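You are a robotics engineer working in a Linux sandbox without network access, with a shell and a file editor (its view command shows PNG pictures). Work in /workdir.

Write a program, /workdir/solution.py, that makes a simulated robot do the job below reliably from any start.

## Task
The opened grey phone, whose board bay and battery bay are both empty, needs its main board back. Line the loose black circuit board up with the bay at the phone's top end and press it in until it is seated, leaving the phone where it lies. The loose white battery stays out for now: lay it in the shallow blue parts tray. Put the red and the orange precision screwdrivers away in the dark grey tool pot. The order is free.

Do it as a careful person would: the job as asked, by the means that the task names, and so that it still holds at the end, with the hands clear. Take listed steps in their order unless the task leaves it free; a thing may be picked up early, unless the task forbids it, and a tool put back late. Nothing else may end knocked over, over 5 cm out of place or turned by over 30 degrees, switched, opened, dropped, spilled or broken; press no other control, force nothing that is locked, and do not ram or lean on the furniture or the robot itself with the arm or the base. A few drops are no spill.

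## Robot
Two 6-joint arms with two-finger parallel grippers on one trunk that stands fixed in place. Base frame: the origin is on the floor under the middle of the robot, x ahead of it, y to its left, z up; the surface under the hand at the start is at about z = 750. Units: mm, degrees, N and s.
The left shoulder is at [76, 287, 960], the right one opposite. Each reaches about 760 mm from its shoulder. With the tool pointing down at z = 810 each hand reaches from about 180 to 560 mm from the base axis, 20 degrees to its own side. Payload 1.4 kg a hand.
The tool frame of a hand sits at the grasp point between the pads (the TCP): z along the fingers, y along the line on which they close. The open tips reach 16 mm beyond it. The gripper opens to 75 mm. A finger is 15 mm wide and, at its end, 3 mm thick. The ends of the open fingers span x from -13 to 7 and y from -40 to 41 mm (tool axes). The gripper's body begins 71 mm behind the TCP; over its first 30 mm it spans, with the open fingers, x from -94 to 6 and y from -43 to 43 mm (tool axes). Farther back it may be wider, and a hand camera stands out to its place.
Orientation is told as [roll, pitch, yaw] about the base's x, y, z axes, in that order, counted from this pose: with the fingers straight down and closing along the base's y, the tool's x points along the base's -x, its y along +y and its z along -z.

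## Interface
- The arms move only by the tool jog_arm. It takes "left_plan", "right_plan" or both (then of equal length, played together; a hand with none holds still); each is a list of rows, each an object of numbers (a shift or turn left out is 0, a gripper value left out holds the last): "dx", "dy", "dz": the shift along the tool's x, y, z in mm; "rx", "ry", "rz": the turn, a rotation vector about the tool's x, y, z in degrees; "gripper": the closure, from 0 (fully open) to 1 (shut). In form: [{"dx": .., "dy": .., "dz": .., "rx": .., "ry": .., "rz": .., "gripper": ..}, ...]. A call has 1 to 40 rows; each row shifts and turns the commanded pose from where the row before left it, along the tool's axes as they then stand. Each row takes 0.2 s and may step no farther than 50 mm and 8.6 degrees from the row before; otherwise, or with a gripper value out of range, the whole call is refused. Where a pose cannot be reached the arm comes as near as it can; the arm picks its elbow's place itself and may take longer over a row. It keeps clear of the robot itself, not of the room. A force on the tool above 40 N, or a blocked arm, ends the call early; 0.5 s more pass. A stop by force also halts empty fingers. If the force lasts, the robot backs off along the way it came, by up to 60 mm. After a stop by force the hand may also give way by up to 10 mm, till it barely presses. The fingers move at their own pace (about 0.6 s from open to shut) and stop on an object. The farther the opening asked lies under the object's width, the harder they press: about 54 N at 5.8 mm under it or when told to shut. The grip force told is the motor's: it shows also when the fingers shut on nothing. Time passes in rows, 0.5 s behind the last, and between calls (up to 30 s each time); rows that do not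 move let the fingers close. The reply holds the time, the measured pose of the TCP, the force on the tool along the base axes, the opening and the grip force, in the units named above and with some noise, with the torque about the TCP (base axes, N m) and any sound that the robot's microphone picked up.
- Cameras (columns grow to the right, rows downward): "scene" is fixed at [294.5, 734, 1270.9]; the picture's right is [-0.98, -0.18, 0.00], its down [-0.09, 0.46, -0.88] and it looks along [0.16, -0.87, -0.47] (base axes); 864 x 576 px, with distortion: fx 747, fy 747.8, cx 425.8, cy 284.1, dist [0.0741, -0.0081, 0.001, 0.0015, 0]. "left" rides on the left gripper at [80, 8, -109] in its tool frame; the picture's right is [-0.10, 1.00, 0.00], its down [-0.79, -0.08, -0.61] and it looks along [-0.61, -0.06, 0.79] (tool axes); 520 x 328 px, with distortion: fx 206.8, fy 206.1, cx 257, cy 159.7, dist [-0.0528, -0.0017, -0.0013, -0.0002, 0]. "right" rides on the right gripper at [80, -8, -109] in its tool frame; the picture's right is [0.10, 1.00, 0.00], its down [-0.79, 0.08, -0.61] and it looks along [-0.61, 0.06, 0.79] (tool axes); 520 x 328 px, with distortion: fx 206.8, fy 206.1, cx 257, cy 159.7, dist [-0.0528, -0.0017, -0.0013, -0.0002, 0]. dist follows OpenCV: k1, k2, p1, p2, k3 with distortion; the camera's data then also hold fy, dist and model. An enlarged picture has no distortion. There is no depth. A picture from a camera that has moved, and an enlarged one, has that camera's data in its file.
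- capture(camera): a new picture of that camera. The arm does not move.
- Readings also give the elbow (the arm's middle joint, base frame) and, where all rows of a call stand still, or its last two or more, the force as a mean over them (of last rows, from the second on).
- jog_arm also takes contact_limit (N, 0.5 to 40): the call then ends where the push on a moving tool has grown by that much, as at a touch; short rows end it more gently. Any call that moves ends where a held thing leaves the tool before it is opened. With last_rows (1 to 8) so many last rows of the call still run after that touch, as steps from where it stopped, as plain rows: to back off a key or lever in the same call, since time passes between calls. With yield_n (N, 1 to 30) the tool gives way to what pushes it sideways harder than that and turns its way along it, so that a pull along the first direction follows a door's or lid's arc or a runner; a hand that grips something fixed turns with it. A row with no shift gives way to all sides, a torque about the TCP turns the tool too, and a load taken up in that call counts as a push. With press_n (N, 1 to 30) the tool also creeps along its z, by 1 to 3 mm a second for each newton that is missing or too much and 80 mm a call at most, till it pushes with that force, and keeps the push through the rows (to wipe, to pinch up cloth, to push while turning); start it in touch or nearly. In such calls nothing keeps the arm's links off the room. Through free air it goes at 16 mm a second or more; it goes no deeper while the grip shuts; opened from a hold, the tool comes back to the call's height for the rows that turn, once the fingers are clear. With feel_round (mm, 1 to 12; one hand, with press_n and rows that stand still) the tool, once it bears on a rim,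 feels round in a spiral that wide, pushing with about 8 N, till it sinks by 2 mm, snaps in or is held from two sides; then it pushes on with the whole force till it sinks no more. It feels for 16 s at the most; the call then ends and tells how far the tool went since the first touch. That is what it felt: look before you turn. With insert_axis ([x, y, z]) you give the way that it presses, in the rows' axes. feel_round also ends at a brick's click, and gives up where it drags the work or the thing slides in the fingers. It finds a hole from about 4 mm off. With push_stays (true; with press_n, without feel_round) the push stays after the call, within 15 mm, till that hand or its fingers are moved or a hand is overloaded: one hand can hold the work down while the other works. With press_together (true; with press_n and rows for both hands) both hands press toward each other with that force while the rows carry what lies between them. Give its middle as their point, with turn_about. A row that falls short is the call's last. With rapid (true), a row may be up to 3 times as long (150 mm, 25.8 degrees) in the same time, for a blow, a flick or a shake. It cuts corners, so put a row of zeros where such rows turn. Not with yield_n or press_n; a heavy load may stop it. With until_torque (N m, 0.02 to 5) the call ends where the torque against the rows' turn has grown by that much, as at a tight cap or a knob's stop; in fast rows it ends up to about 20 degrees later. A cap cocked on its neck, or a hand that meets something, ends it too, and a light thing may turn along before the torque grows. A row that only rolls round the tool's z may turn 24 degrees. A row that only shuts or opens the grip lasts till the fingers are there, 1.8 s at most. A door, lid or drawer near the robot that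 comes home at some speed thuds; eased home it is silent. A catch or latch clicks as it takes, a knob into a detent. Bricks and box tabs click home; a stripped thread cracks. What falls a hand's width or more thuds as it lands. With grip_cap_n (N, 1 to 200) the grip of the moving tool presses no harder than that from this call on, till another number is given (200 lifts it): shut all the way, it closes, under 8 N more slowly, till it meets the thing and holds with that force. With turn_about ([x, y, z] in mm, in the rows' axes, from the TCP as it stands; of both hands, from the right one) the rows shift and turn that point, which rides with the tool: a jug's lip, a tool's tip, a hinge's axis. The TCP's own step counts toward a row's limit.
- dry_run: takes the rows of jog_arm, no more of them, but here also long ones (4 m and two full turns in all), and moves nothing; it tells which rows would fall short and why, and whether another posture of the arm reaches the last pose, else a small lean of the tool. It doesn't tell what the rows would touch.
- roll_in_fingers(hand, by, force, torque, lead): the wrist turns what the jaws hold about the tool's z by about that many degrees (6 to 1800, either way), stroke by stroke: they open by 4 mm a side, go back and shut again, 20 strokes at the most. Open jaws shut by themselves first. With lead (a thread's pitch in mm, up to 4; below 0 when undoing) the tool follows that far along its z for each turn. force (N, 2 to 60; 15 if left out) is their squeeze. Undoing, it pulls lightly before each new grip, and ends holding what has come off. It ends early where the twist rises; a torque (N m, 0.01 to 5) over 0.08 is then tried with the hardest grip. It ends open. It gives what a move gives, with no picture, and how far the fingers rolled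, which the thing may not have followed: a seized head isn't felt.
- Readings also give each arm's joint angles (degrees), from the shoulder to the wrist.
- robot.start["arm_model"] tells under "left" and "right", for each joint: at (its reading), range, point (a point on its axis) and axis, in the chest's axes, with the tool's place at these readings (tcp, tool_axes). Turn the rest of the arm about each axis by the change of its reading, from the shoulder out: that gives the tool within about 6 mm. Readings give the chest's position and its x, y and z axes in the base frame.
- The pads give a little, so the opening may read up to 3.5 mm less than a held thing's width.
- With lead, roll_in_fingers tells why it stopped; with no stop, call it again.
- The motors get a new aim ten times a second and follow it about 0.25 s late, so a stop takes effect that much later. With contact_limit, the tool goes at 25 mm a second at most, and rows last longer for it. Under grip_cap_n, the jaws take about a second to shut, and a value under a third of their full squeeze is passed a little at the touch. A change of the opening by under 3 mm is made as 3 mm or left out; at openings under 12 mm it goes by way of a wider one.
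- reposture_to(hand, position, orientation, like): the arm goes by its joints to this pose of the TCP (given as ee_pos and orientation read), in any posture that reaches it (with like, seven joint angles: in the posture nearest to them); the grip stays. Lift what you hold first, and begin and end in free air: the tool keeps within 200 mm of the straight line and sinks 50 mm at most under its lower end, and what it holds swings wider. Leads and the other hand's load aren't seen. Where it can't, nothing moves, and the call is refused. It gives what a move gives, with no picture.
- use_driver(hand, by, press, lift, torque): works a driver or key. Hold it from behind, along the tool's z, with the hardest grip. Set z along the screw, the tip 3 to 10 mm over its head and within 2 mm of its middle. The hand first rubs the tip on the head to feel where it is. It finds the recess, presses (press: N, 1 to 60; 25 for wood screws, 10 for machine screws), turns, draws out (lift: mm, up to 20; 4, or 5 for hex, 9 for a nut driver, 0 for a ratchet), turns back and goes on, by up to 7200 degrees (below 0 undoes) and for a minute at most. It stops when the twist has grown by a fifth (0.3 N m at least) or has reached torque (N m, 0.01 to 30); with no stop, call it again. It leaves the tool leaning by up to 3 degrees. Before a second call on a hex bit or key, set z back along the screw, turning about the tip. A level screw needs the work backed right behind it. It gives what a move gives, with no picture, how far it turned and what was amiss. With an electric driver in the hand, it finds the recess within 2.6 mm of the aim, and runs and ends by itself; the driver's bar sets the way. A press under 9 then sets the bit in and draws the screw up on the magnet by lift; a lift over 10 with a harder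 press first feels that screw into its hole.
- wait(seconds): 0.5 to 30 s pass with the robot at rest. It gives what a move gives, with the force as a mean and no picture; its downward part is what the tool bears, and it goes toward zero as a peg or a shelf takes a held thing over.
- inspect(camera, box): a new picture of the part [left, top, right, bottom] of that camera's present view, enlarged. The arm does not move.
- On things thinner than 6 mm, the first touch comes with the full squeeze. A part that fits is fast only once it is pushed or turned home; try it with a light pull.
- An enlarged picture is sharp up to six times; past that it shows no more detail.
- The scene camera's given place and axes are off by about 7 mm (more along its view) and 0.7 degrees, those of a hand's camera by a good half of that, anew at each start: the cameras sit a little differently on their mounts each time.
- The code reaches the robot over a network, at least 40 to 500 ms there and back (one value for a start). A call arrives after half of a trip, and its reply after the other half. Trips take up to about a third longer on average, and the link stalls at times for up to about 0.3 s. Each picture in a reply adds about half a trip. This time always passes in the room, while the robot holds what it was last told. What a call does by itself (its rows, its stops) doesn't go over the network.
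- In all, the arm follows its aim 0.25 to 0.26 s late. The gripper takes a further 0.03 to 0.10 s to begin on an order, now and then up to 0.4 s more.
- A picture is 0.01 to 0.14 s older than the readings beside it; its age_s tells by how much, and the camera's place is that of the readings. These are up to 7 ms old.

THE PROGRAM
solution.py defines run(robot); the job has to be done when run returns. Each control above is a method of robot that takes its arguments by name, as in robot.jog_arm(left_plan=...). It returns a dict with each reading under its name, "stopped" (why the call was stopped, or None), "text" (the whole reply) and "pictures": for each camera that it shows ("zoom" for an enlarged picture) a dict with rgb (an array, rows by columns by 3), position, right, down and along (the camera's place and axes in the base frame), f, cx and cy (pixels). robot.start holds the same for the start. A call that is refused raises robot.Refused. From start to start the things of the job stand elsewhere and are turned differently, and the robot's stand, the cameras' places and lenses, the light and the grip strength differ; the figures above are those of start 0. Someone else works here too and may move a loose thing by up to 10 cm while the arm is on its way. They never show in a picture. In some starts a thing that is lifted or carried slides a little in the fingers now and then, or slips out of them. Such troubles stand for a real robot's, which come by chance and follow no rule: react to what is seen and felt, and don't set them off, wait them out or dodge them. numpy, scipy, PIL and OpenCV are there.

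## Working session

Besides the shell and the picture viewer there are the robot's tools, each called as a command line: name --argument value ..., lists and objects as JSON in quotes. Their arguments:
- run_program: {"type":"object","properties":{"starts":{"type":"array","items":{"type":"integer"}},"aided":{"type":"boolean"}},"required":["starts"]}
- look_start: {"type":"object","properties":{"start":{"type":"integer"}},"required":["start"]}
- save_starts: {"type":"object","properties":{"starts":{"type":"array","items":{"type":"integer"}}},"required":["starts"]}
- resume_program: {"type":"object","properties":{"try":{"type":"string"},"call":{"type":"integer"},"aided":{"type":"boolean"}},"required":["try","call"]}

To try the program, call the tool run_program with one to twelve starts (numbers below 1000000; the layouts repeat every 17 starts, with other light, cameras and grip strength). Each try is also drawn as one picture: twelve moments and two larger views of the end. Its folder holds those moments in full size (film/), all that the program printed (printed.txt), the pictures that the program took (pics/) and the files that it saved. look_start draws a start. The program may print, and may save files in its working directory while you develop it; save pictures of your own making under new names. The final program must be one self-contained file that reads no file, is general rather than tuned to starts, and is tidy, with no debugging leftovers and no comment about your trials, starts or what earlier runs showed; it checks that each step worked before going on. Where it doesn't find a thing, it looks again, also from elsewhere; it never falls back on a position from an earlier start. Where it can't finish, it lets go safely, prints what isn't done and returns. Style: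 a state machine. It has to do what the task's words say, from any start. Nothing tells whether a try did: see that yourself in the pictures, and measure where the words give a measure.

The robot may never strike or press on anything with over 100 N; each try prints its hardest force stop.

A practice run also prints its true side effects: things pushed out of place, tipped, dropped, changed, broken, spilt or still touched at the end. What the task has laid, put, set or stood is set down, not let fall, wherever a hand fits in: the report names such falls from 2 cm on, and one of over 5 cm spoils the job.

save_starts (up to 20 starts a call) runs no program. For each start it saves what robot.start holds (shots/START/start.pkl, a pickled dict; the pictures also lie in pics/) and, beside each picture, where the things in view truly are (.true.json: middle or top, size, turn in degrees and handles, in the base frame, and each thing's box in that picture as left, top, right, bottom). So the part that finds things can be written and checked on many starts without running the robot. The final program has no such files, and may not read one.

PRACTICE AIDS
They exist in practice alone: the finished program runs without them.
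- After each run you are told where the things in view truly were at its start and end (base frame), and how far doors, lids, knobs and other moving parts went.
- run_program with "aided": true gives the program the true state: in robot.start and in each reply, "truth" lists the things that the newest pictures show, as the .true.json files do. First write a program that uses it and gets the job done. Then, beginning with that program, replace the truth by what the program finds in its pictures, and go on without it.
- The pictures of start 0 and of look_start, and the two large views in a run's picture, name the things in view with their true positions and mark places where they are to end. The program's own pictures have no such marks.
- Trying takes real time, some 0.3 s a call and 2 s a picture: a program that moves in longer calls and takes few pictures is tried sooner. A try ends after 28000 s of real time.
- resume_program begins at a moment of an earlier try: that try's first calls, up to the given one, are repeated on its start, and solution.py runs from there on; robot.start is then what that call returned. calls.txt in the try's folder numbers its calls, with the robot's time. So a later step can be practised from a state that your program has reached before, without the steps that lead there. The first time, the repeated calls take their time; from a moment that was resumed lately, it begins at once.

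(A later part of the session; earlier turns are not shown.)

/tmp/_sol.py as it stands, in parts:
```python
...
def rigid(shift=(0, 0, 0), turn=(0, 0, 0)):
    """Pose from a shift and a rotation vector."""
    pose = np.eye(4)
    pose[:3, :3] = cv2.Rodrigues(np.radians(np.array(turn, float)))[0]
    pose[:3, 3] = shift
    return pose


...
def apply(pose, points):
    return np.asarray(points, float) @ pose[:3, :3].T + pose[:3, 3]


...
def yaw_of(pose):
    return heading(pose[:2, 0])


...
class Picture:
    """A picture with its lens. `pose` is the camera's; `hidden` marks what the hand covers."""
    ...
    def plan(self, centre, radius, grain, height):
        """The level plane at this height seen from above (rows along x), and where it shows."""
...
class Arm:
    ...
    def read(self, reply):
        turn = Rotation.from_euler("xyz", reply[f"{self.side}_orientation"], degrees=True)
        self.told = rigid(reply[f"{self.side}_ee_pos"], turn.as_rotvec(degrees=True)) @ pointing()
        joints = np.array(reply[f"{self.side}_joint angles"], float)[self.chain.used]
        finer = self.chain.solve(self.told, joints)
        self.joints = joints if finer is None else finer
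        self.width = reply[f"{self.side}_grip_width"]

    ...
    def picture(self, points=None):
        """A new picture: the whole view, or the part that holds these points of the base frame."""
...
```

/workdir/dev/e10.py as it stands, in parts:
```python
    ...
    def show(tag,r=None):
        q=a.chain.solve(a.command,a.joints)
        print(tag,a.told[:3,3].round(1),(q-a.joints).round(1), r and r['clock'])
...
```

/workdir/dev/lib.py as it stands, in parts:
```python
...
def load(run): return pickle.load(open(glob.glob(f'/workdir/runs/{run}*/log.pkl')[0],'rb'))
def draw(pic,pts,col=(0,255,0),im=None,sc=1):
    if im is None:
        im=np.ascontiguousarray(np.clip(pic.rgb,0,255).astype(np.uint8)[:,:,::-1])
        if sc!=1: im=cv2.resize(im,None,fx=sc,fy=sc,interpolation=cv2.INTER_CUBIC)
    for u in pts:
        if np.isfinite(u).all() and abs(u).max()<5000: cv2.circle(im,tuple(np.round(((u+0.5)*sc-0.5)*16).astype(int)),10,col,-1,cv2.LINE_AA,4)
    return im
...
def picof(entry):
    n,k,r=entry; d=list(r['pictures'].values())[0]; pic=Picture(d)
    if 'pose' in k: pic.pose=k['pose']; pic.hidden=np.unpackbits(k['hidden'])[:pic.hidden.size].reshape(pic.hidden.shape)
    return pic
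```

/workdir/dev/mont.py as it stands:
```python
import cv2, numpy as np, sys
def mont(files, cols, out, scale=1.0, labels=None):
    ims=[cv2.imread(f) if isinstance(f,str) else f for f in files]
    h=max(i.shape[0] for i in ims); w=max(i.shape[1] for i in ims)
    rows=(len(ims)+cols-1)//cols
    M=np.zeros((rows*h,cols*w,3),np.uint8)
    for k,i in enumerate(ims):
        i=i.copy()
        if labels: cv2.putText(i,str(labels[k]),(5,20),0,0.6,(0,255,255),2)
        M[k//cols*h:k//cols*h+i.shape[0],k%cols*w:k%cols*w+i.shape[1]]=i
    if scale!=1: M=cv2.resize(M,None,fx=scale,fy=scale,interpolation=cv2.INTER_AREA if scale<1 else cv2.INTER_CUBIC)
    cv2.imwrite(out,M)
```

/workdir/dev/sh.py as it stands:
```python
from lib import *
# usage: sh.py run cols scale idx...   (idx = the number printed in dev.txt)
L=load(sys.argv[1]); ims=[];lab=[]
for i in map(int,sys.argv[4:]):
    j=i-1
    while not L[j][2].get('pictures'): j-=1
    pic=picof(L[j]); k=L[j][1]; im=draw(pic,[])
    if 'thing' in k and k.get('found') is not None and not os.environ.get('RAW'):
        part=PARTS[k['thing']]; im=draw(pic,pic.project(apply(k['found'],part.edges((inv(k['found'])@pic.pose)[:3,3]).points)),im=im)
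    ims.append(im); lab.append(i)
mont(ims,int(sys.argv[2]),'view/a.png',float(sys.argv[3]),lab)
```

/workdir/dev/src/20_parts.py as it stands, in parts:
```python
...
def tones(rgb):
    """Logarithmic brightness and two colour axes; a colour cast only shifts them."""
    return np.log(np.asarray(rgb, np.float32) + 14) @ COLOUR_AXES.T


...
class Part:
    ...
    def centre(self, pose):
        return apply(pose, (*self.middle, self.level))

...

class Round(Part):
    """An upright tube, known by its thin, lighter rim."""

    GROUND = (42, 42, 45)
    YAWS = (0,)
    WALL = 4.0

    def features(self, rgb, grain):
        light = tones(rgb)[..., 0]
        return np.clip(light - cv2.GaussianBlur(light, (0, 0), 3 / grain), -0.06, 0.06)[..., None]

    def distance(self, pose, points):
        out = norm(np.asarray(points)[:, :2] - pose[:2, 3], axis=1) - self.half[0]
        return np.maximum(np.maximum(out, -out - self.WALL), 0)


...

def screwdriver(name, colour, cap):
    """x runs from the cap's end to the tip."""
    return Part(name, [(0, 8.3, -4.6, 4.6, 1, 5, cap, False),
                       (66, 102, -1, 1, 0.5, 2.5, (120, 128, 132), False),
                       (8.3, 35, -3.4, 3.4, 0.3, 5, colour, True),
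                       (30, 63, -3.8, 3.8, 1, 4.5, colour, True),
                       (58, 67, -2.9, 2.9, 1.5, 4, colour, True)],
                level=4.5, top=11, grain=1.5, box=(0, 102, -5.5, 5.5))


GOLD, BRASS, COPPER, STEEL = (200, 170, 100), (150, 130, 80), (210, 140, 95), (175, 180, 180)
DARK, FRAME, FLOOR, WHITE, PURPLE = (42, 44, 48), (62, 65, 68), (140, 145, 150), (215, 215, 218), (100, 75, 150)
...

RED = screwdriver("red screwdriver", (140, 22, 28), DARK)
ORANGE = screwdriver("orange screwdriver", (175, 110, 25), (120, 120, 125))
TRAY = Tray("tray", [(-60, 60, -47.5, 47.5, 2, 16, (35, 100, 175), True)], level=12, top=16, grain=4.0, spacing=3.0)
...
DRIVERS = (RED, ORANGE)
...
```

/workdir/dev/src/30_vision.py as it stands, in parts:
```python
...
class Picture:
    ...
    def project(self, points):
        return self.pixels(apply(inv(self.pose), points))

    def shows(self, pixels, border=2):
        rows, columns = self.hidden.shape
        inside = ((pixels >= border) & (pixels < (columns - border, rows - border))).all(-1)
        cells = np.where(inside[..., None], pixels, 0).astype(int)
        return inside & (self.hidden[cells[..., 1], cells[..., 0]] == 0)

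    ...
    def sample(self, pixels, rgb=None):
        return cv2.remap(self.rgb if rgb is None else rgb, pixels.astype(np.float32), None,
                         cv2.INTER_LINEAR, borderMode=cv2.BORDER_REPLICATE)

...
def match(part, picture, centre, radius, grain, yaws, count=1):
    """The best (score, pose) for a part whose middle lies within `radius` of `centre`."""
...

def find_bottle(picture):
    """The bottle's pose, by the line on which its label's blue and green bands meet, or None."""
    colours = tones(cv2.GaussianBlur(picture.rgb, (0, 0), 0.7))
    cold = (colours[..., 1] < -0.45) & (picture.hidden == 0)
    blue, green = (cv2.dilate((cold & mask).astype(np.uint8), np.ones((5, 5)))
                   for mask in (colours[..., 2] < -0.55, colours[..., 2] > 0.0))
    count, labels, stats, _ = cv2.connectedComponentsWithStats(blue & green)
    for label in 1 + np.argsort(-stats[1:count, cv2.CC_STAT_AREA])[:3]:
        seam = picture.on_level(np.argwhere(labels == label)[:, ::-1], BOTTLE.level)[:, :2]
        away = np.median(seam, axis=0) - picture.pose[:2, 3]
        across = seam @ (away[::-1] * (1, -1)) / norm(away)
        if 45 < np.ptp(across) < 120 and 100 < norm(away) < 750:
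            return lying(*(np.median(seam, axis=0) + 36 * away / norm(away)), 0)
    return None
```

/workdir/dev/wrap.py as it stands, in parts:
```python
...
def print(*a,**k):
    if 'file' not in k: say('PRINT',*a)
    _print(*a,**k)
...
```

View /workdir/view/a.png

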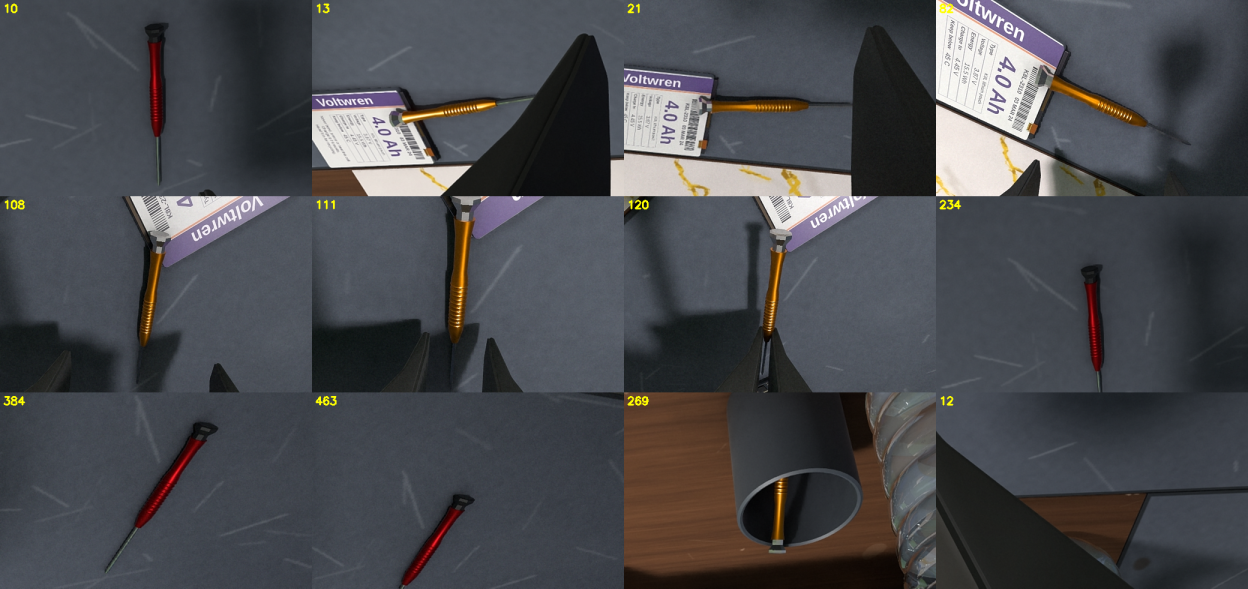

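```bash
cd /workdir && python3 - <<'E'
import re
p='dev/src/20_parts.py'; s=open(p).read()
a=s.index('def screwdriver('); b=s.index('GOLD, BRASS')
s=s[:a]+s[b:]
s=s.replace('''class Round(Part):''','''class Driver(Part):
    """A screwdriver, known by its handle's hue. Its x runs from the cap's end to the tip."""

    HANDLE = np.array([(8.5, 3.7), (15, 3.2), (22, 2.9), (35, 3.8), (58, 3.8), (67.5, 2.0)])

    def __init__(self, name, colour):
        super().__init__(name, [(8.5, 67, -3.5, 3.5, 1, 4.5, colour, True)],
                         level=4.5, top=11, grain=1.5, box=(0, 102, -5.5, 5.5))
        self.hue = tones(colour)[1:]

    def tint(self, rgb):
        """How much of the handle's colour each pixel has, and whether its hue is the handle's."""
        colours = tones(rgb)[..., 1:] / (self.hue @ self.hue)
        along, across = colours @ self.hue, colours @ (self.hue[::-1] * (1, -1))
        return along, np.abs(across) < 0.3 * along + 0.05

    def features(self, rgb, grain):
        along, alike = self.tint(rgb)
        ground = cv2.morphologyEx(along, cv2.MORPH_OPEN, np.ones((int(14 / grain),) * 2))
        return np.float32(alike * np.clip((along - np.maximum(ground, 0)) / 0.35 - 0.45, 0, 1))[..., None]


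class Round(Part):''')
s=s.replace('''RED = screwdriver("red screwdriver", (140, 22, 28), DARK)
ORANGE = screwdriver("orange screwdriver", (175, 110, 25), (120, 120, 125))''','''RED = Driver("red screwdriver", (140, 22, 26))
ORANGE = Driver("orange screwdriver", (175, 110, 22))''')
open(p,'w').write(s)
p='dev/src/30_vision.py'; s=open(p).read()
s=s.replace('''def find_bottle(''','''def strip(driver, picture, pose):
    """The picture along a screwdriver's axis, equally far past both ends of its handle: the x of
    the rows, the y of the columns, the colours, and where they show."""
    x, y = driver.HANDLE[[0, -1], 0].mean() + np.arange(-64, 64.1, 0.5), np.arange(-12, 12.1, 0.5)
    grid = np.stack(np.broadcast_arrays(x[:, None], y, driver.level), -1)
    pixels = picture.project(apply(pose, grid))
    return x, y, picture.sample(pixels, cv2.GaussianBlur(picture.rgb, (0, 0), 0.8)), picture.shows(pixels)


def trace(driver, picture, pose):
    """Corrects a screwdriver's pose by its handle's axis and visible ends; None if it isn't there."""
    start, end = driver.HANDLE[[0, -1], 0]
    for _ in range(3):
        x, y, rgb, shown = strip(driver, picture, pose)
        mask = cv2.morphologyEx(np.uint8(shown & (driver.features(rgb, 0.5)[..., 0] > 0.5)),
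                                cv2.MORPH_CLOSE, np.ones((5, 5)))
        count, labels, stats, _ = cv2.connectedComponentsWithStats(mask)
        mask = np.isin(labels, [k for k in range(1, count) if stats[k, cv2.CC_STAT_AREA] > 100])
        rows = np.flatnonzero(mask.sum(1) >= 4)
        whole = [row for row in rows if shown[row, np.abs(y) < 5].all()]
        if len(whole) < 36:
            return None
        middles = (mask @ y)[whole] / mask.sum(1)[whole]
        slope, offset = np.polyfit(x[whole], middles, 1)
        shifts = [x[row] - place for row, way, place in ((rows[0], -4, start), (rows[-1], 4, end))
                  if 0 <= row + way < len(x) and shown[row + way, np.abs(y) < 3].all()]
        if not shifts:
            return None
        pose = pose @ rigid((0, offset, 0), (0, 0, np.degrees(np.arctan(slope)))) @ rigid((np.mean(shifts), 0, 0))
    straight = np.std(middles - slope * x[whole] - offset) < 0.6
    width = np.median(mask.sum(1)[whole]) / 2
    global DBG; DBG=(np.ptp(shifts),len(shifts),width,np.std(middles - slope * x[whole] - offset),len(rows)/(np.ptp(rows)+1))
    return pose if straight and np.ptp(shifts) < 9 and 4.5 < width < 10.5 else None


def tip_ahead(driver, picture, pose):
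    """Above 0 where the tip lies along the pose's x, by the handle's shape and the thin shaft."""
    x, y, rgb, shown = strip(driver, picture, pose)
    widths = cv2.morphologyEx(driver.features(rgb, 0.5), cv2.MORPH_CLOSE, np.ones((3, 7)))[:, np.abs(y) < 6].sum(1) / 4
    model = np.interp(x, *driver.HANDLE.T)
    both = np.where(shown[:, np.abs(y) < 5].all(1) & (x > 10.5) & (x < 65.5), 1, 0)
    uneven = (model - model[::-1]) * both * both[::-1]
    shape = (widths - widths[::-1]) @ uneven / max(uneven @ uneven, 5)
    light = tones(rgb)[..., 0]
    ridge = np.abs(light - cv2.blur(light, (9, 1)))[:, np.abs(y) < 2.2].max(1) * shown[:, np.abs(y) < 4].all(1)
    beyond = (x > 80) & (x < 98)
    global DBG2; DBG2=(shape,np.median(ridge[beyond]),np.median(ridge[beyond[::-1]]))
    return shape + np.clip((np.median(ridge[beyond]) - np.median(ridge[beyond[::-1]])) / 0.04, -1, 1)


def find_bottle(''')
open(p,'w').write(s)
E
cat > dev/d1.py <<'E'
from lib import *
import lib
L=load(sys.argv[1]); ims=[];lab=[]
for i,e in enumerate(L):
    n,k,r=e
    if 'screw' in k.get('thing','') and 'guess' in k:
        pic=picof(e); g=k['guess']; out=[]
        for part in DRIVERS:
            m=match(part,pic,part.centre(g)[:2],40,0.9,part.YAWS)
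            sc,pose=m[0]; lib.DBG=None
            t=trace(part,pic,pose) if sc>0.15 else None
            s='%s m%.2f %s'%(part.name[:3],sc,lib.DBG and np.array(lib.DBG))
            if t is not None:
                ta=tip_ahead(part,pic,t); s+=' OK %s %.1f'%(np.array(lib.DBG2),ta)
                if ta<0: t=t@rigid((76,0,0),(0,0,180))
                s+=' (%.1f %.1f %.1f)'%(*t[:2,3],yaw_of(t))
            out.append(s)
        print(i+1,' | '.join(out))
E
python3 dev/d1.py 012 2>&1 | cut -c1-200
```

```text
10 red m0.88 [3.  2.  6.5 0.1 1. ] OK [-1.01  0.    0.24] -2.0 (312.3 195.0 1.6) | ora m0.00 None
11 red m0.78 [0.   1.   6.5  0.12 1.  ] OK [-0.87  0.01  0.  ] -0.7 (313.7 195.0 1.5) | ora m0.00 None
12 red m0.01 None | ora m0.35 None
13 red m0.02 None | ora m0.88 [0.   1.   8.5  0.39 1.  ] OK [-0.86  0.06  0.  ] 0.1 (465.2 -62.6 -84.4)
21 red m0.00 None | ora m0.90 [1.   2.   8.5  0.06 1.  ] OK [1.23 0.17 0.12] 2.2 (481.2 -114.9 96.2)
82 red m0.00 None | ora m0.92 [1.5  2.   7.5  0.11 1.  ] OK [1.08 0.05 0.09] 0.1 (466.8 -112.3 94.4)
105 red m0.02 None | ora m0.89 [6.   2.   7.5  0.42 1.  ] OK [0.9  0.12 0.07] 1.9 (471.5 -110.0 145.5)
108 red m0.00 None | ora m0.90 [2.5  2.   6.5  0.13 1.  ] OK [-1.08  0.08  0.09] -1.5 (464.0 -111.2 142.1)
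111 red m0.00 None | ora m0.90 [2.5  2.   6.5  0.07 1.  ] OK [1.18 0.09 0.  ] 2.2 (462.9 -111.5 142.2)
133 red m0.00 None | ora m0.90 [2.   2.   6.5  0.08 1.  ] OK [-0.99  0.    0.13] -2.0 (463.1 -111.2 146.6)
153 red m0.00 None | ora m0.90 [2.  2.  6.5 0.1 1. ] OK [1.03 0.11 0.  ] 2.0 (462.6 -111.5 146.4)
156 red m0.00 None | ora m0.90 [0.   1.   7.   0.07 1.  ] OK [-0.84  0.    0.  ] -0.8 (460.9 -111.6 146.3)
168 red m0.00 None | ora m0.90 [1.  2.  6.5 0.1 1. ] OK [-0.99  0.    0.09] -2.0 (461.0 -118.2 146.6)
171 red m0.00 None | ora m0.89 [2.5 2.  6.5 0.1 1. ] OK [1.06 0.12 0.  ] 2.1 (460.2 -119.8 146.6)
174 red m0.00 None | ora m0.92 [2.   2.   7.5  0.07 1.  ] OK [-1.27  0.    0.37] -2.3 (459.1 -115.3 148.6)
195 red m0.00 None | ora m0.88 [0.   2.   6.5  0.17 1.  ] OK [0.98 0.46 0.  ] 2.0 (445.4 4.0 159.0)
199 red m0.00 None | ora m0.87 [0.   2.   6.5  0.11 1.  ] OK [-1.06  0.02  0.39] -2.1 (451.1 -15.8 159.0)
202 red m0.00 None | ora m0.88 [0.5  2.   7.   0.12 1.  ] OK [0.97 0.36 0.01] 2.0 (453.3 -14.1 159.2)
205 red m0.00 None | ora m0.87 [1.5  2.   6.5  0.11 1.  ] OK [-1.    0.01  0.  ] -0.7 (452.3 -16.3 159.0)
208 red m0.00 None | ora m0.88 [1.   2.   6.5  0.07 1.  ] OK [-1.04  0.02  0.  ] -0.4 (451.6 -15.7 159.3)
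234 red m0.88 [3.   2.   6.5  0.12 1.  ] OK [0.99 0.   0.01] 0.8 (297.2 198.2 3.7) | ora m0.00 None
237 red m0.88 [3.  2.  6.5 0.1 1. ] OK [0.97 0.16 0.01] 2.0 (297.5 199.1 3.6) | ora m0.00 None
241 red m0.00 None | ora m0.52 [0.   1.   4.   2.05 0.97]
248 red m0.88 [3.   2.   6.5  0.12 1.  ] OK [0.99 0.   0.01] 0.8 (297.5 198.4 3.5) | ora m0.00 None
251 red m0.87 [4.   2.   6.5  0.09 1.  ] OK [-0.98  0.01  0.23] -2.0 (295.5 199.6 3.7) | ora m0.00 None
257 red m0.87 [3.   2.   6.5  0.11 1.  ] OK [0.98 0.   0.01] 0.8 (297.6 198.8 3.6) | ora m0.00 None
258 red m0.00 None | ora m0.33 None
259 red m0.00 None | ora m0.69 None
263 red m0.00 None | ora m0.23 [0.   1.   3.   0.57 0.8 ]
264 red m0.00 None | ora m0.66 [10.    2.    4.    1.05  1.  ]
265 red m0.02 None | ora m0.18 None
269 red m0.02 None | ora m0.79 [13.    2.    8.5   0.33  1.  ]
272 red m0.01 None | ora m0.80 [13.5   2.    8.5   0.37  1.  ]
367 red m0.87 [3.   2.   6.5  0.12 1.  ] OK [-1.01  0.    0.21] -2.0 (297.7 199.1 3.6) | ora m0.00 None
368 red m0.01 None | ora m0.31 None
369 red m0.80 [0.   1.   6.5  0.08 1.  ] OK [-0.85  0.01  0.  ] -0.7 (299.1 199.3 3.5) | ora m0.00 None
372 red m0.88 [4.   2.   6.5  0.09 1.  ] OK [-1.02  0.01  0.19] -2.0 (295.6 199.8 3.7) | ora m0.00 None
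378 red m0.87 [3.   2.   6.5  0.12 1.  ] OK [1.   0.23 0.  ] 2.0 (297.4 198.7 3.6) | ora m0.00 None
379 red m0.00 None | ora m0.33 None
380 red m0.82 [0.  1.  6.5 0.1 1. ] OK [-0.84  0.01  0.  ] -0.7 (298.7 198.9 3.4) | ora m0.00 None
384 red m0.86 [3.  2.  9.  0.4 1. ] OK [-1.35  0.01  0.24] -2.3 (291.0 191.2 0.4) | ora m0.00 None
388 red m0.88 [4.   2.   6.5  0.08 1.  ] OK [0.96 0.27 0.01] 2.0 (295.5 198.3 3.6) | ora m0.00 None
394 red m0.87 [3.   2.   6.5  0.12 1.  ] OK [1.03 0.   0.01] 0.9 (297.4 199.0 3.6) | ora m0.00 None
397 red m0.87 [4.   2.   6.5  0.07 1.  ] OK [1.   0.24 0.01] 2.0 (295.7 200.0 3.8) | ora m0.00 None
404 red m0.00 None | ora m0.76 [16.    2.    8.5   0.39  1.  ]
407 red m0.00 None | ora m0.78 [14.    2.    8.5   0.46  1.  ]
410 red m0.00 None | ora m0.79 [13.    2.    8.5   0.37  1.  ]
456 red m0.88 [3.  2.  6.5 0.1 1. ] OK [1.   0.25 0.  ] 2.0 (297.6 199.1 3.5) | ora m0.00 None
457 red m0.01 None | ora m0.30 None
458 red m0.81 [0.   1.   6.5  0.15 1.  ] OK [-0.8   0.01  0.  ] -0.6 (298.5 199.1 3.7) | ora m0.00 None
462 red m0.86 [1.   2.   9.5  0.52 1.  ] OK [-1.31  0.01  0.22] -2.3 (308.9 202.5 1.1) | ora m0.00 None
463 red m0.85 [2.   2.   9.5  0.44 1.  ] OK [-1.32  0.01  0.  ] -1.1 (304.6 199.8 0.2) | ora m0.00 None
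467 red m0.87 [3.5  2.   6.5  0.08 1.  ] OK [0.95 0.27 0.01] 1.9 (295.7 198.9 3.6) | ora m0.00 None
474 red m0.00 None | ora m0.01 None
```

```bash
cd /workdir && python3 - <<'E'
p='dev/src/30_vision.py'; s=open(p).read()
a=s.index('    straight = np.std(middles'); b=s.index('def find_bottle')
s=s[:a]+'''    straight = np.std(middles - slope * x[whole] - offset) < 0.75
    return pose if straight and np.ptp(shifts) < 9 and 9 < np.median(mask.sum(1)[whole]) < 24 else None


def right_way_round(driver, picture, pose, guess):
    """The pose or its reverse, by the handle's waist and taper; where they don't show, by `guess`."""
    x, y, rgb, shown = strip(driver, picture, pose)
    handle = cv2.morphologyEx(driver.features(rgb, 0.5), cv2.MORPH_CLOSE, np.ones((3, 7)))
    radii, model = handle[:, np.abs(y) < 6].sum(1) / 4, np.interp(x, *driver.HANDLE.T)
    known = shown[:, np.abs(y) < 5].all(1) & (np.abs(x - x.mean()) < 27.5)
    uneven = (model - model[::-1]) * known * known[::-1]
    likeness = (radii - radii[::-1]) @ uneven / max(uneven @ uneven, 5) + 0.3 * pose[:3, 0] @ guess[:3, 0]
    return pose if likeness > 0 else pose @ rigid((2 * x.mean(), 0, 0), (0, 0, 180))


'''+s[b:]
open(p,'w').write(s)
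E
grep -n "tray" runs/012_start17/dev.txt | cut -c1-170; python3 dev/sh.py 012 3 0.8 $(grep "sight . tray" runs/012_start17/dev.txt | awk '{print $1}' | head -9)
```

```text
9:  8    wide tray 0.37(305,-249) 0.00(89,98) 0.00(65,-5)
10:  9   sight l tray NO m 0.91 sup 0.23 sh 0.99 [ 305.1 -249.2  762. ]
21: 18    wide tray 0.63(320,-277) 0.16(244,-269) 0.11(572,-529)
22: 19   sight r tray NO m 0.62 sup 0.48 sh 1.00 [ 320.8 -277.5  762. ]
23: 20   sight r tray NO m 0.43 sup 0.00 sh 1.00 [ 244.8 -269.5  762. ]
27: 24    wide tray 0.55(956,516) 0.06(920,584) 0.05(880,512)
28: 25   sight l tray NO m 0.57 sup 0.00 sh 1.00 [956.5 516.4 762. ]
29: 28    wide tray 0.34(727,-332) 0.23(795,-296) 0.17(607,-532)
30: 29   sight r tray NO m 0.34 sup 0.06 sh 1.00 [ 727.8 -332.3  762. ]
31: 30   sight r tray NO m 0.30 sup 0.18 sh 0.80 [ 795.8 -296.3  762. ]
32: 31   sight r tray NO m 0.05 None [ 607.8 -532.3  762. ]
164:274    wide tray 0.34(311,-245) 0.00(95,94) 0.00(579,22)
165:275   sight l tray NO m 0.91 sup 0.45 sh 0.94 [ 311.9 -245.2  762. ]
166:278    wide tray 0.67(323,-277) 0.18(247,-269) 0.13(483,-497)
167:279   sight r tray NO m 0.67 sup 0.50 sh 0.94 [ 323.  -277.9  762. ]
168:280   sight r tray NO m 0.47 sup 0.05 sh 1.00 [ 247.  -269.9  762. ]
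169:281   sight r tray NO m 0.15 None [ 483.  -497.9  762. ]
170:284    wide tray 0.49(916,520) 0.32(992,516) 0.13(880,588)
171:285   sight l tray NO m 0.57 sup 0.00 sh 1.00 [916.5 520.4 762. ]
172:286   sight l tray NO m 0.36 sup 0.16 sh 1.00 [992.5 516.4 762. ]
173:287   sight l tray NO m 0.55 sup 0.04 sh 1.00 [880.5 588.4 762. ]
174:290    wide tray 0.23(702,-332) 0.17(594,-512) 0.13(794,-244)
175:291   sight r tray NO m 0.26 sup 0.00 sh 0.77 [ 702.  -332.7  762. ]
176:292   sight r tray NO m 0.07 None [ 594.  -512.7  762. ]
177:293   sight r tray NO m 0.23 sup 0.10 sh 0.78 [ 794.  -244.7  762. ]
178:296    wide tray 0.80(322,-286) 0.13(398,-298) 0.11(266,-234)
179:297   sight l tray NO m 0.82 sup 0.47 sh 0.83 [ 322.9 -286.1  762. ]
180:298   sight l tray NO m 0.66 sup 0.00 sh 0.63 [ 398.9 -298.1  762. ]
181:301    wide tray 0.20(711,-316) 0.17(783,-228) 0.10(635,-308)
182:302   sight r tray NO m 0.35 sup 0.09 sh 0.63 [ 711.4 -316.5  762. ]
183:303   sight r tray NO m 0.25 sup 0.16 sh 0.61 [ 783.4 -228.5  762. ]
184:306    wide tray 0.53(885,432) 0.01(857,360) 0.00(449,672)
185:307   sight l tray NO m 0.56 sup 0.07 sh 1.00 [886.  432.7 762. ]
186:310    wide tray 0.80(334,-288) 0.31(726,-340) 0.19(410,-300)
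187:311   sight r tray OK m 0.82 sup 0.85 sh 0.75 [328.4 -290.0 750.0 | 0.0 0.0 168.1]err [ 8.4 -5. ] true [320, -285, 758] y-11 t0
219:352   sight r tray NO m 0.41 sup 0.00 sh 0.51 [ 328.4 -290.   762. ]
220:352 PRINT lay_in_tray: the tray is not where it was
277:412    wide tray 0.36(308,-245) 0.00(72,46) 0.00(-15,94)
278:413   sight l tray NO m 0.90 sup 0.44 sh 0.96 [ 308.9 -245.5  762. ]
279:416    wide tray 0.60(301,-294) 0.15(225,-286) 0.13(457,-538)
280:417   sight r tray NO m 0.60 sup 0.51 sh 1.00 [ 301.1 -294.6  762. ]
281:418   sight r tray NO m 0.43 sup 0.07 sh 1.00 [ 225.1 -286.6  762. ]
282:419   sight r tray NO m 0.14 None [ 457.1 -538.6  762. ]
283:422    wide tray 0.50(914,522) 0.34(990,514) 0.11(878,590)
284:423   sight l tray NO m 0.57 sup 0.05 sh 1.00 [914.2 522.1 762. ]
285:424   sight l tray NO m 0.43 sup 0.09 sh 1.00 [990.2 514.1 762. ]
286:427    wide tray 0.35(685,-341) 0.21(757,-313) 0.16(481,-533)
287:428   sight r tray NO m 0.36 sup 0.08 sh 1.00 [ 685.8 -341.6  762. ]
288:429   sight r tray NO m 0.35 sup 0.06 sh 0.92 [ 757.8 -313.6  762. ]
289:430   sight r tray NO m 0.12 None [ 481.8 -533.6  762. ]
290:433    wide tray 0.79(322,-284) 0.13(398,-296) 0.10(266,-232)
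291:434   sight l tray NO m 0.80 sup 0.48 sh 0.82 [ 322.9 -284.8  762. ]
292:435   sight l tray NO m 0.65 sup 0.00 sh 0.61 [ 398.9 -296.8  762. ]
293:438    wide tray 0.17(726,-253) 0.09(802,-257) 0.03(646,-269)
294:439   sight r tray NO m 0.33 sup 0.07 sh 0.67 [ 726.6 -253.2  762. ]
295:442    wide tray 0.56(885,433) 0.02(857,361) 0.00(721,497)
296:443   sight l tray NO m 0.56 sup 0.07 sh 1.00 [885.4 433.4 762. ]
297:446    wide tray 0.49(325,-292) 0.31(673,-348) 0.16(741,-312)
298:447   sight r tray NO m 0.53 sup 0.00 sh 0.67 [ 325.7 -292.7  762. ]
299:448   sight r tray NO m 0.34 sup 0.06 sh 1.00 [ 673.7 -348.7  762. ]
300:449   sight r tray NO m 0.32 sup 0.20 sh 1.00 [ 741.7 -312.7  762. ]
301:449 PRINT locate: the tray is not to be seen
325:476    wide tray 0.36(308,-247) 0.00(240,-103) 0.00(452,-35)
326:477   sight l tray NO m 0.90 sup 0.46 sh 0.97 [ 308.3 -247.8  762. ]
327:480    wide tray 0.60(309,-293) 0.17(233,-285) 0.13(477,-525)
328:481   sight r tray OK m 0.58 sup 0.63 sh 1.00 [308.5 -290.9 750.0 | 0.0 0.0 166.0]err [-11.5  -5.9] true [320, -285, 758] y-11 t0
337:497   sight r tray NO m 0.34 sup 0.00 sh 0.75 [ 308.5 -290.9  762. ]
338:497 PRINT lay_in_tray: the tray is not where it was
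344:509 PRINT the red screwdriver is not in the pot; the orange screwdriver is not in the pot; the battery is not in the tray
```

View /workdir/view/a.png

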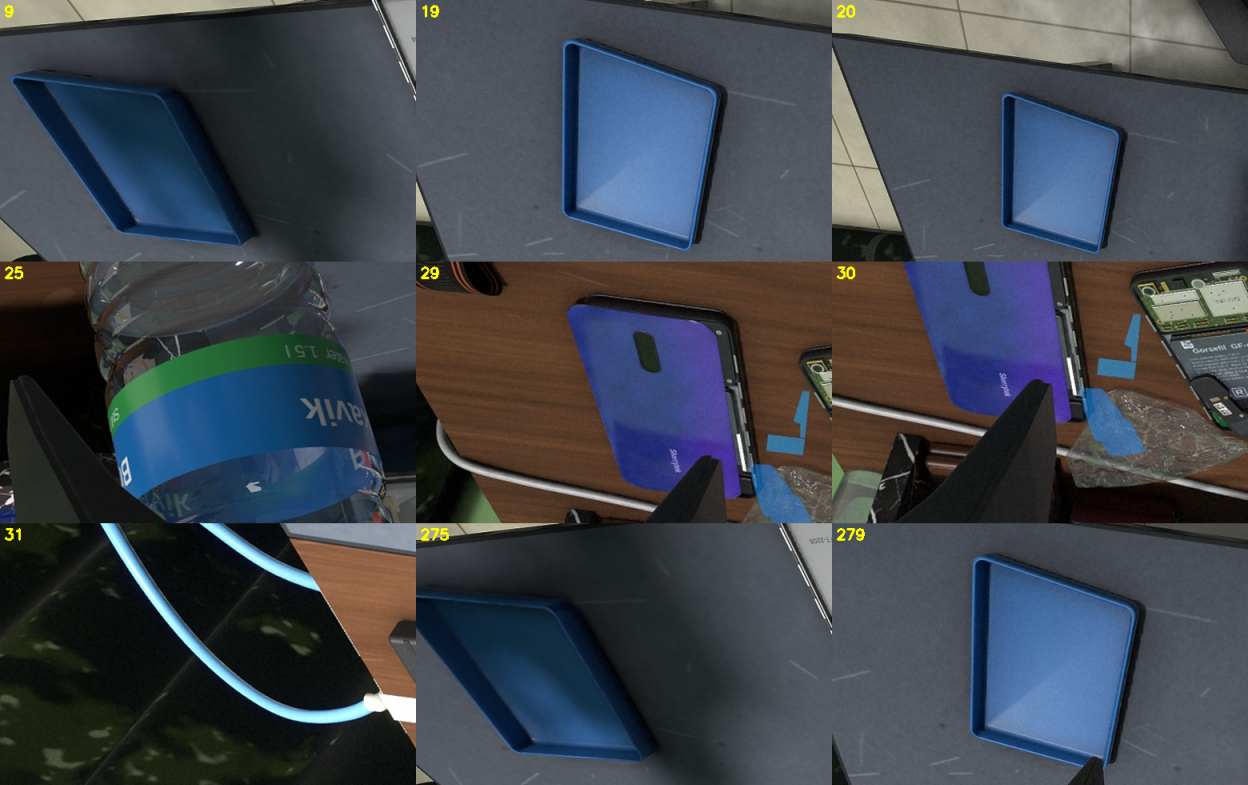

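```bash
cd /workdir && cat > dev/x.py <<'E'
from lib import *
L=load('012')
for t in L[0][2]['truth']:
    if any(k in t['name'] for k in ('tray','pot','battery')): print(t)
def at(i,pts):
    pic=picof(L[i-1]); im=cv2.GaussianBlur(pic.rgb,(0,0),1.5)
    for n,(x,y) in pts.items():
        c=im[int(y/0.8),int(x/0.8)]; print(i,n,c.round(0),tones(c))
at(9,dict(floor=(130,160),floor2=(110,110),wall=(205,160),inwall=(70,140),mat=(330,200),mat2=(40,220)))
at(19,dict(floor=(220,190),floor2=(230,90),wall=(153,130),mat=(60,130)))
at(25,dict(label=(200,160)))
at(29,dict(cover=(230,130),cover2=(290,170),c3=(200,70)))
E
python3 dev/x.py;  python3 dev/sh.py 012 3 0.8 311 352 481 497 297 447
```

```text
{'name': 'grey tool pot', 'centre': [549.0, 218.0, 790.0], 'size': [70.0, 68.0, 80.0], 'yaw': 36.0, 'tilt': 0, 'foot_top_z': [750.0, 830.0]}
{'name': 'white phone battery', 'centre': [480.0, -149.0, 752.0], 'size': [62.0, 75.0, 4.0], 'yaw': 0.0, 'tilt': 0, 'foot_top_z': [750.0, 754.0]}
{'name': 'blue parts tray', 'top': [320.0, -285.0, 752.0], 'size': [108.0, 83.0], 'yaw': -15.0}
{'name': 'blue parts tray', 'centre': [320.0, -285.0, 758.0], 'size': [120.0, 95.0, 16.0], 'yaw': -11.0, 'tilt': 0, 'foot_top_z': [750.0, 766.0]}
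9 floor [27. 59. 90.] [ 2.53 -0.58 -0.64]
9 floor2 [15. 42. 62.] [ 2.35 -0.65 -0.63]
9 wall [ 7. 22. 40.] [ 2.13 -0.52 -0.67]
9 inwall [ 6. 26. 52.] [ 2.18 -0.69 -0.83]
9 mat [38. 43. 44.] [ 2.41 -0.1  -0.07]
9 mat2 [ 88.  94. 103.] [ 2.81 -0.06 -0.11]
19 floor [105. 143. 194.] [ 3.03 -0.28 -0.42]
19 floor2 [ 71. 109. 161.] [ 2.88 -0.37 -0.54]
19 wall [ 7. 34. 72.] [ 2.27 -0.82 -1.  ]
19 mat [83. 89. 98.] [ 2.79 -0.06 -0.12]
25 label [ 33.  88. 142.] [ 2.71 -0.76 -0.81]
29 cover [ 58.  77. 132.] [ 2.75 -0.23 -0.6 ]
29 cover2 [ 77.  71. 156.] [ 2.82  0.07 -0.66]
29 c3 [ 60.  79. 137.] [ 2.77 -0.23 -0.61]
```

View /workdir/view/a.png

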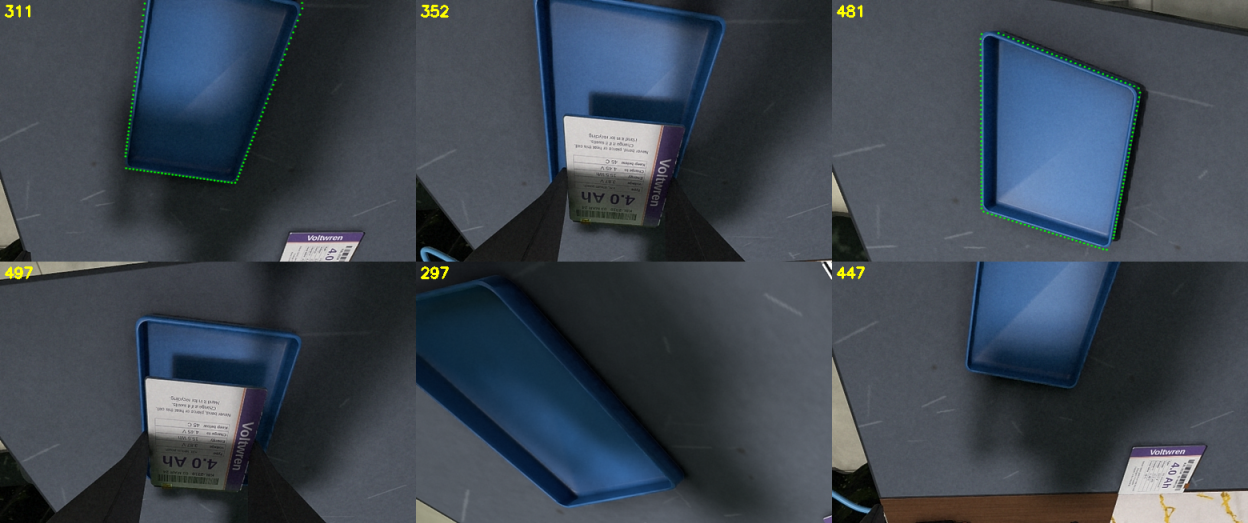

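```bash
cd /workdir && cat > dev/x.py <<'E'
from lib import *
for s in range(17):
    st=pickle.load(open(f'shots/{s}/start.pkl','rb')); out=[]
    for c in ('left','right','scene'):
        pic=Picture(st['pictures'][c]); tr=json.load(open(f'shots/{s}/pics/000_scene.true.json')) if 0 else None
        rgb,shown=pic.plan((330,0),150,3,0); t=np.median(tones(rgb[shown]),axis=0); out.append(str(t))
    print(s,*out)
E
python3 dev/x.py
```

```text
0 [ 2.88 -0.06 -0.12] [ 2.76 -0.05 -0.09] [ 2.82 -0.06 -0.12]
1 [ 2.8  -0.07 -0.09] [ 2.76 -0.06 -0.12] [ 2.84 -0.06 -0.1 ]
2 [ 2.79 -0.07 -0.11] [ 2.71 -0.01 -0.06] [ 2.71 -0.08 -0.13]
3 [ 2.92 -0.04 -0.07] [ 2.76 -0.07 -0.13] [ 2.86 -0.07 -0.11]
4 [3.17 0.   0.07] [ 2.78 -0.03  0.05] [ 2.8  -0.03  0.06]
5 [ 2.87 -0.1  -0.16] [ 2.93 -0.06 -0.12] [ 2.82 -0.07 -0.12]
6 [ 2.87 -0.   -0.05] [ 2.84 -0.08 -0.08] [ 2.79 -0.06 -0.1 ]
7 [ 2.89 -0.06 -0.11] [ 2.84 -0.13 -0.19] [ 2.87 -0.09 -0.14]
8 [ 2.71 -0.07 -0.11] [ 2.54 -0.02 -0.07] [ 2.71 -0.08 -0.14]
9 [ 2.68 -0.04 -0.06] [ 2.63 -0.08 -0.11] [ 2.71 -0.1  -0.13]
10 [ 2.76 -0.03  0.01] [ 2.75 -0.01  0.02] [2.82 0.   0.03]
11 [ 2.83 -0.04 -0.07] [ 2.85 -0.08 -0.13] [ 2.74 -0.07 -0.1 ]
12 [ 2.69 -0.04 -0.11] [ 2.61 -0.07 -0.14] [ 2.74 -0.05 -0.13]
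13 [ 2.65 -0.02 -0.05] [ 2.64 -0.03 -0.07] [ 2.67 -0.03 -0.07]
14 [ 2.68 -0.03 -0.06] [ 2.63 -0.07 -0.11] [ 2.81 -0.08 -0.1 ]
15 [ 2.68 -0.08 -0.15] [ 2.64 -0.05 -0.11] [ 2.63 -0.07 -0.11]
16 [ 2.99 -0.11 -0.18] [ 2.98 -0.08 -0.15] [ 2.86 -0.08 -0.14]
```

```bash
cd /workdir && cat > dev/x.py <<'E'
from lib import *
import json
ims=[]
for s in range(17):
    st=pickle.load(open(f'shots/{s}/start.pkl','rb')); out=[]
    tr=json.load(open(f'shots/{s}/pics/000_scene.true.json')); tr=tr if isinstance(tr,list) else list(tr.values())[-1]
    b=[t for t in tr if 'water bottle' in t['name']]
    pic=Picture(st['pictures']['scene']); p=find_bottle(pic)
    pot=[t for t in tr if 'tool pot' in t['name']]
    print(s,None if p is None else p[:2,3],b and b[0]['centre'],b and p is not None and p[:2,3]-b[0]['centre'][:2], pot and pot[0]['centre'])
    if s in (0,4,7,11,9,10): ims.append(draw(pic,[]))
mont(ims,3,'view/a.png',0.5)
E
python3 dev/x.py
```

```text
0 None [] [] [549.0, 218.0, 790.0]
1 None [588.0, 429.0, 907.0] False [625.0, 311.0, 790.0]
2 None [] [] [604.0, 237.0, 790.0]
3 None [] [] [485.0, 334.0, 790.0]
4 None [] [] [734.0, 286.0, 790.0]
5 None [538.0, 429.0, 907.0] False [480.0, 243.0, 790.0]
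6 None [638.0, 379.0, 907.0] False [588.0, 258.0, 790.0]
7 None [] [] [486.0, 320.0, 790.0]
8 None [588.0, 329.0, 907.0] False [602.0, 167.0, 790.0]
9 None [538.0, 329.0, 907.0] False [502.0, 164.0, 790.0]
10 None [] [] [733.0, 230.0, 790.0]
11 None [] [] [735.0, 345.0, 790.0]
12 None [588.0, 329.0, 907.0] False [585.0, 201.0, 790.0]
13 None [638.0, 379.0, 907.0] False [596.0, 254.0, 790.0]
14 None [] [] [567.0, 181.0, 790.0]
15 None [538.0, 379.0, 907.0] False [518.0, 208.0, 790.0]
16 None [588.0, 429.0, 907.0] False [530.0, 299.0, 790.0]
```

View /workdir/view/a.png

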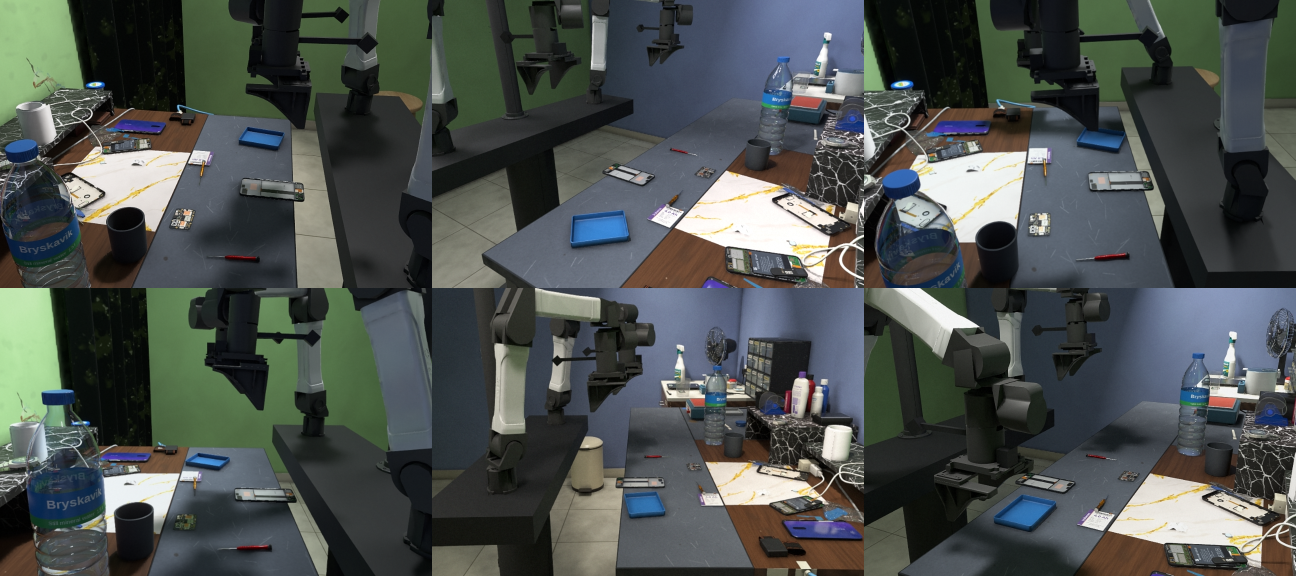

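```bash
cd /workdir && cat > dev/x.py <<'E'
from lib import *
SH={0:(0,0),1:(0,50),2:(50,50),3:(-50,100),4:(150,50),5:(-50,50),6:(50,0),7:(-50,100),8:(0,-50),9:(-50,-50),10:(100,0),11:(50,100),12:(0,-50),13:(50,0),14:(0,0),15:(-50,0),16:(0,50)}
ims=[];lab=[]
def crop(pic,b,n):
    u=pic.project(np.array([b[0],b[1],930.])); d=norm(pic.pose[:3,3]-(*b,930)); h=70*pic.focal[0]/d
    if not pic.shows(u[None],0)[0]: return
    M=np.array([[100/h,0,100-u[0]*100/h],[0,100/h,100-u[1]*100/h]])
    im=cv2.warpAffine(pic.rgb,M,(200,200),flags=cv2.INTER_CUBIC); t=tones(np.clip(im,0,255))
    ims.append(np.clip(im,0,255).astype(np.uint8)[:,:,::-1].copy()); lab.append(n)
    m=np.zeros((200,200,3),np.uint8); cold=t[...,1]<-0.3; m[cold&(t[...,2]<-0.45)]=(255,0,0); m[cold&(t[...,2]>-0.1)]=(0,255,0); ims.append(m); lab.append('')
for s in range(17):
    st=pickle.load(open(f'shots/{s}/start.pkl','rb')); b=np.add((588,379),SH[s])
    if s%2==0 or s in (7,11): crop(Picture(st['pictures']['scene']),b,s)
L=load('012'); n=0
for i,e in enumerate(L):
    if e[0]=='capture' and n<5:
        k=len(ims); crop(picof(e),(588,379),'h%d'%i); n+=len(ims)>k
mont(ims,8,'view/a.png',0.8,lab)
E
python3 dev/x.py
```

```text
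(no output)
```

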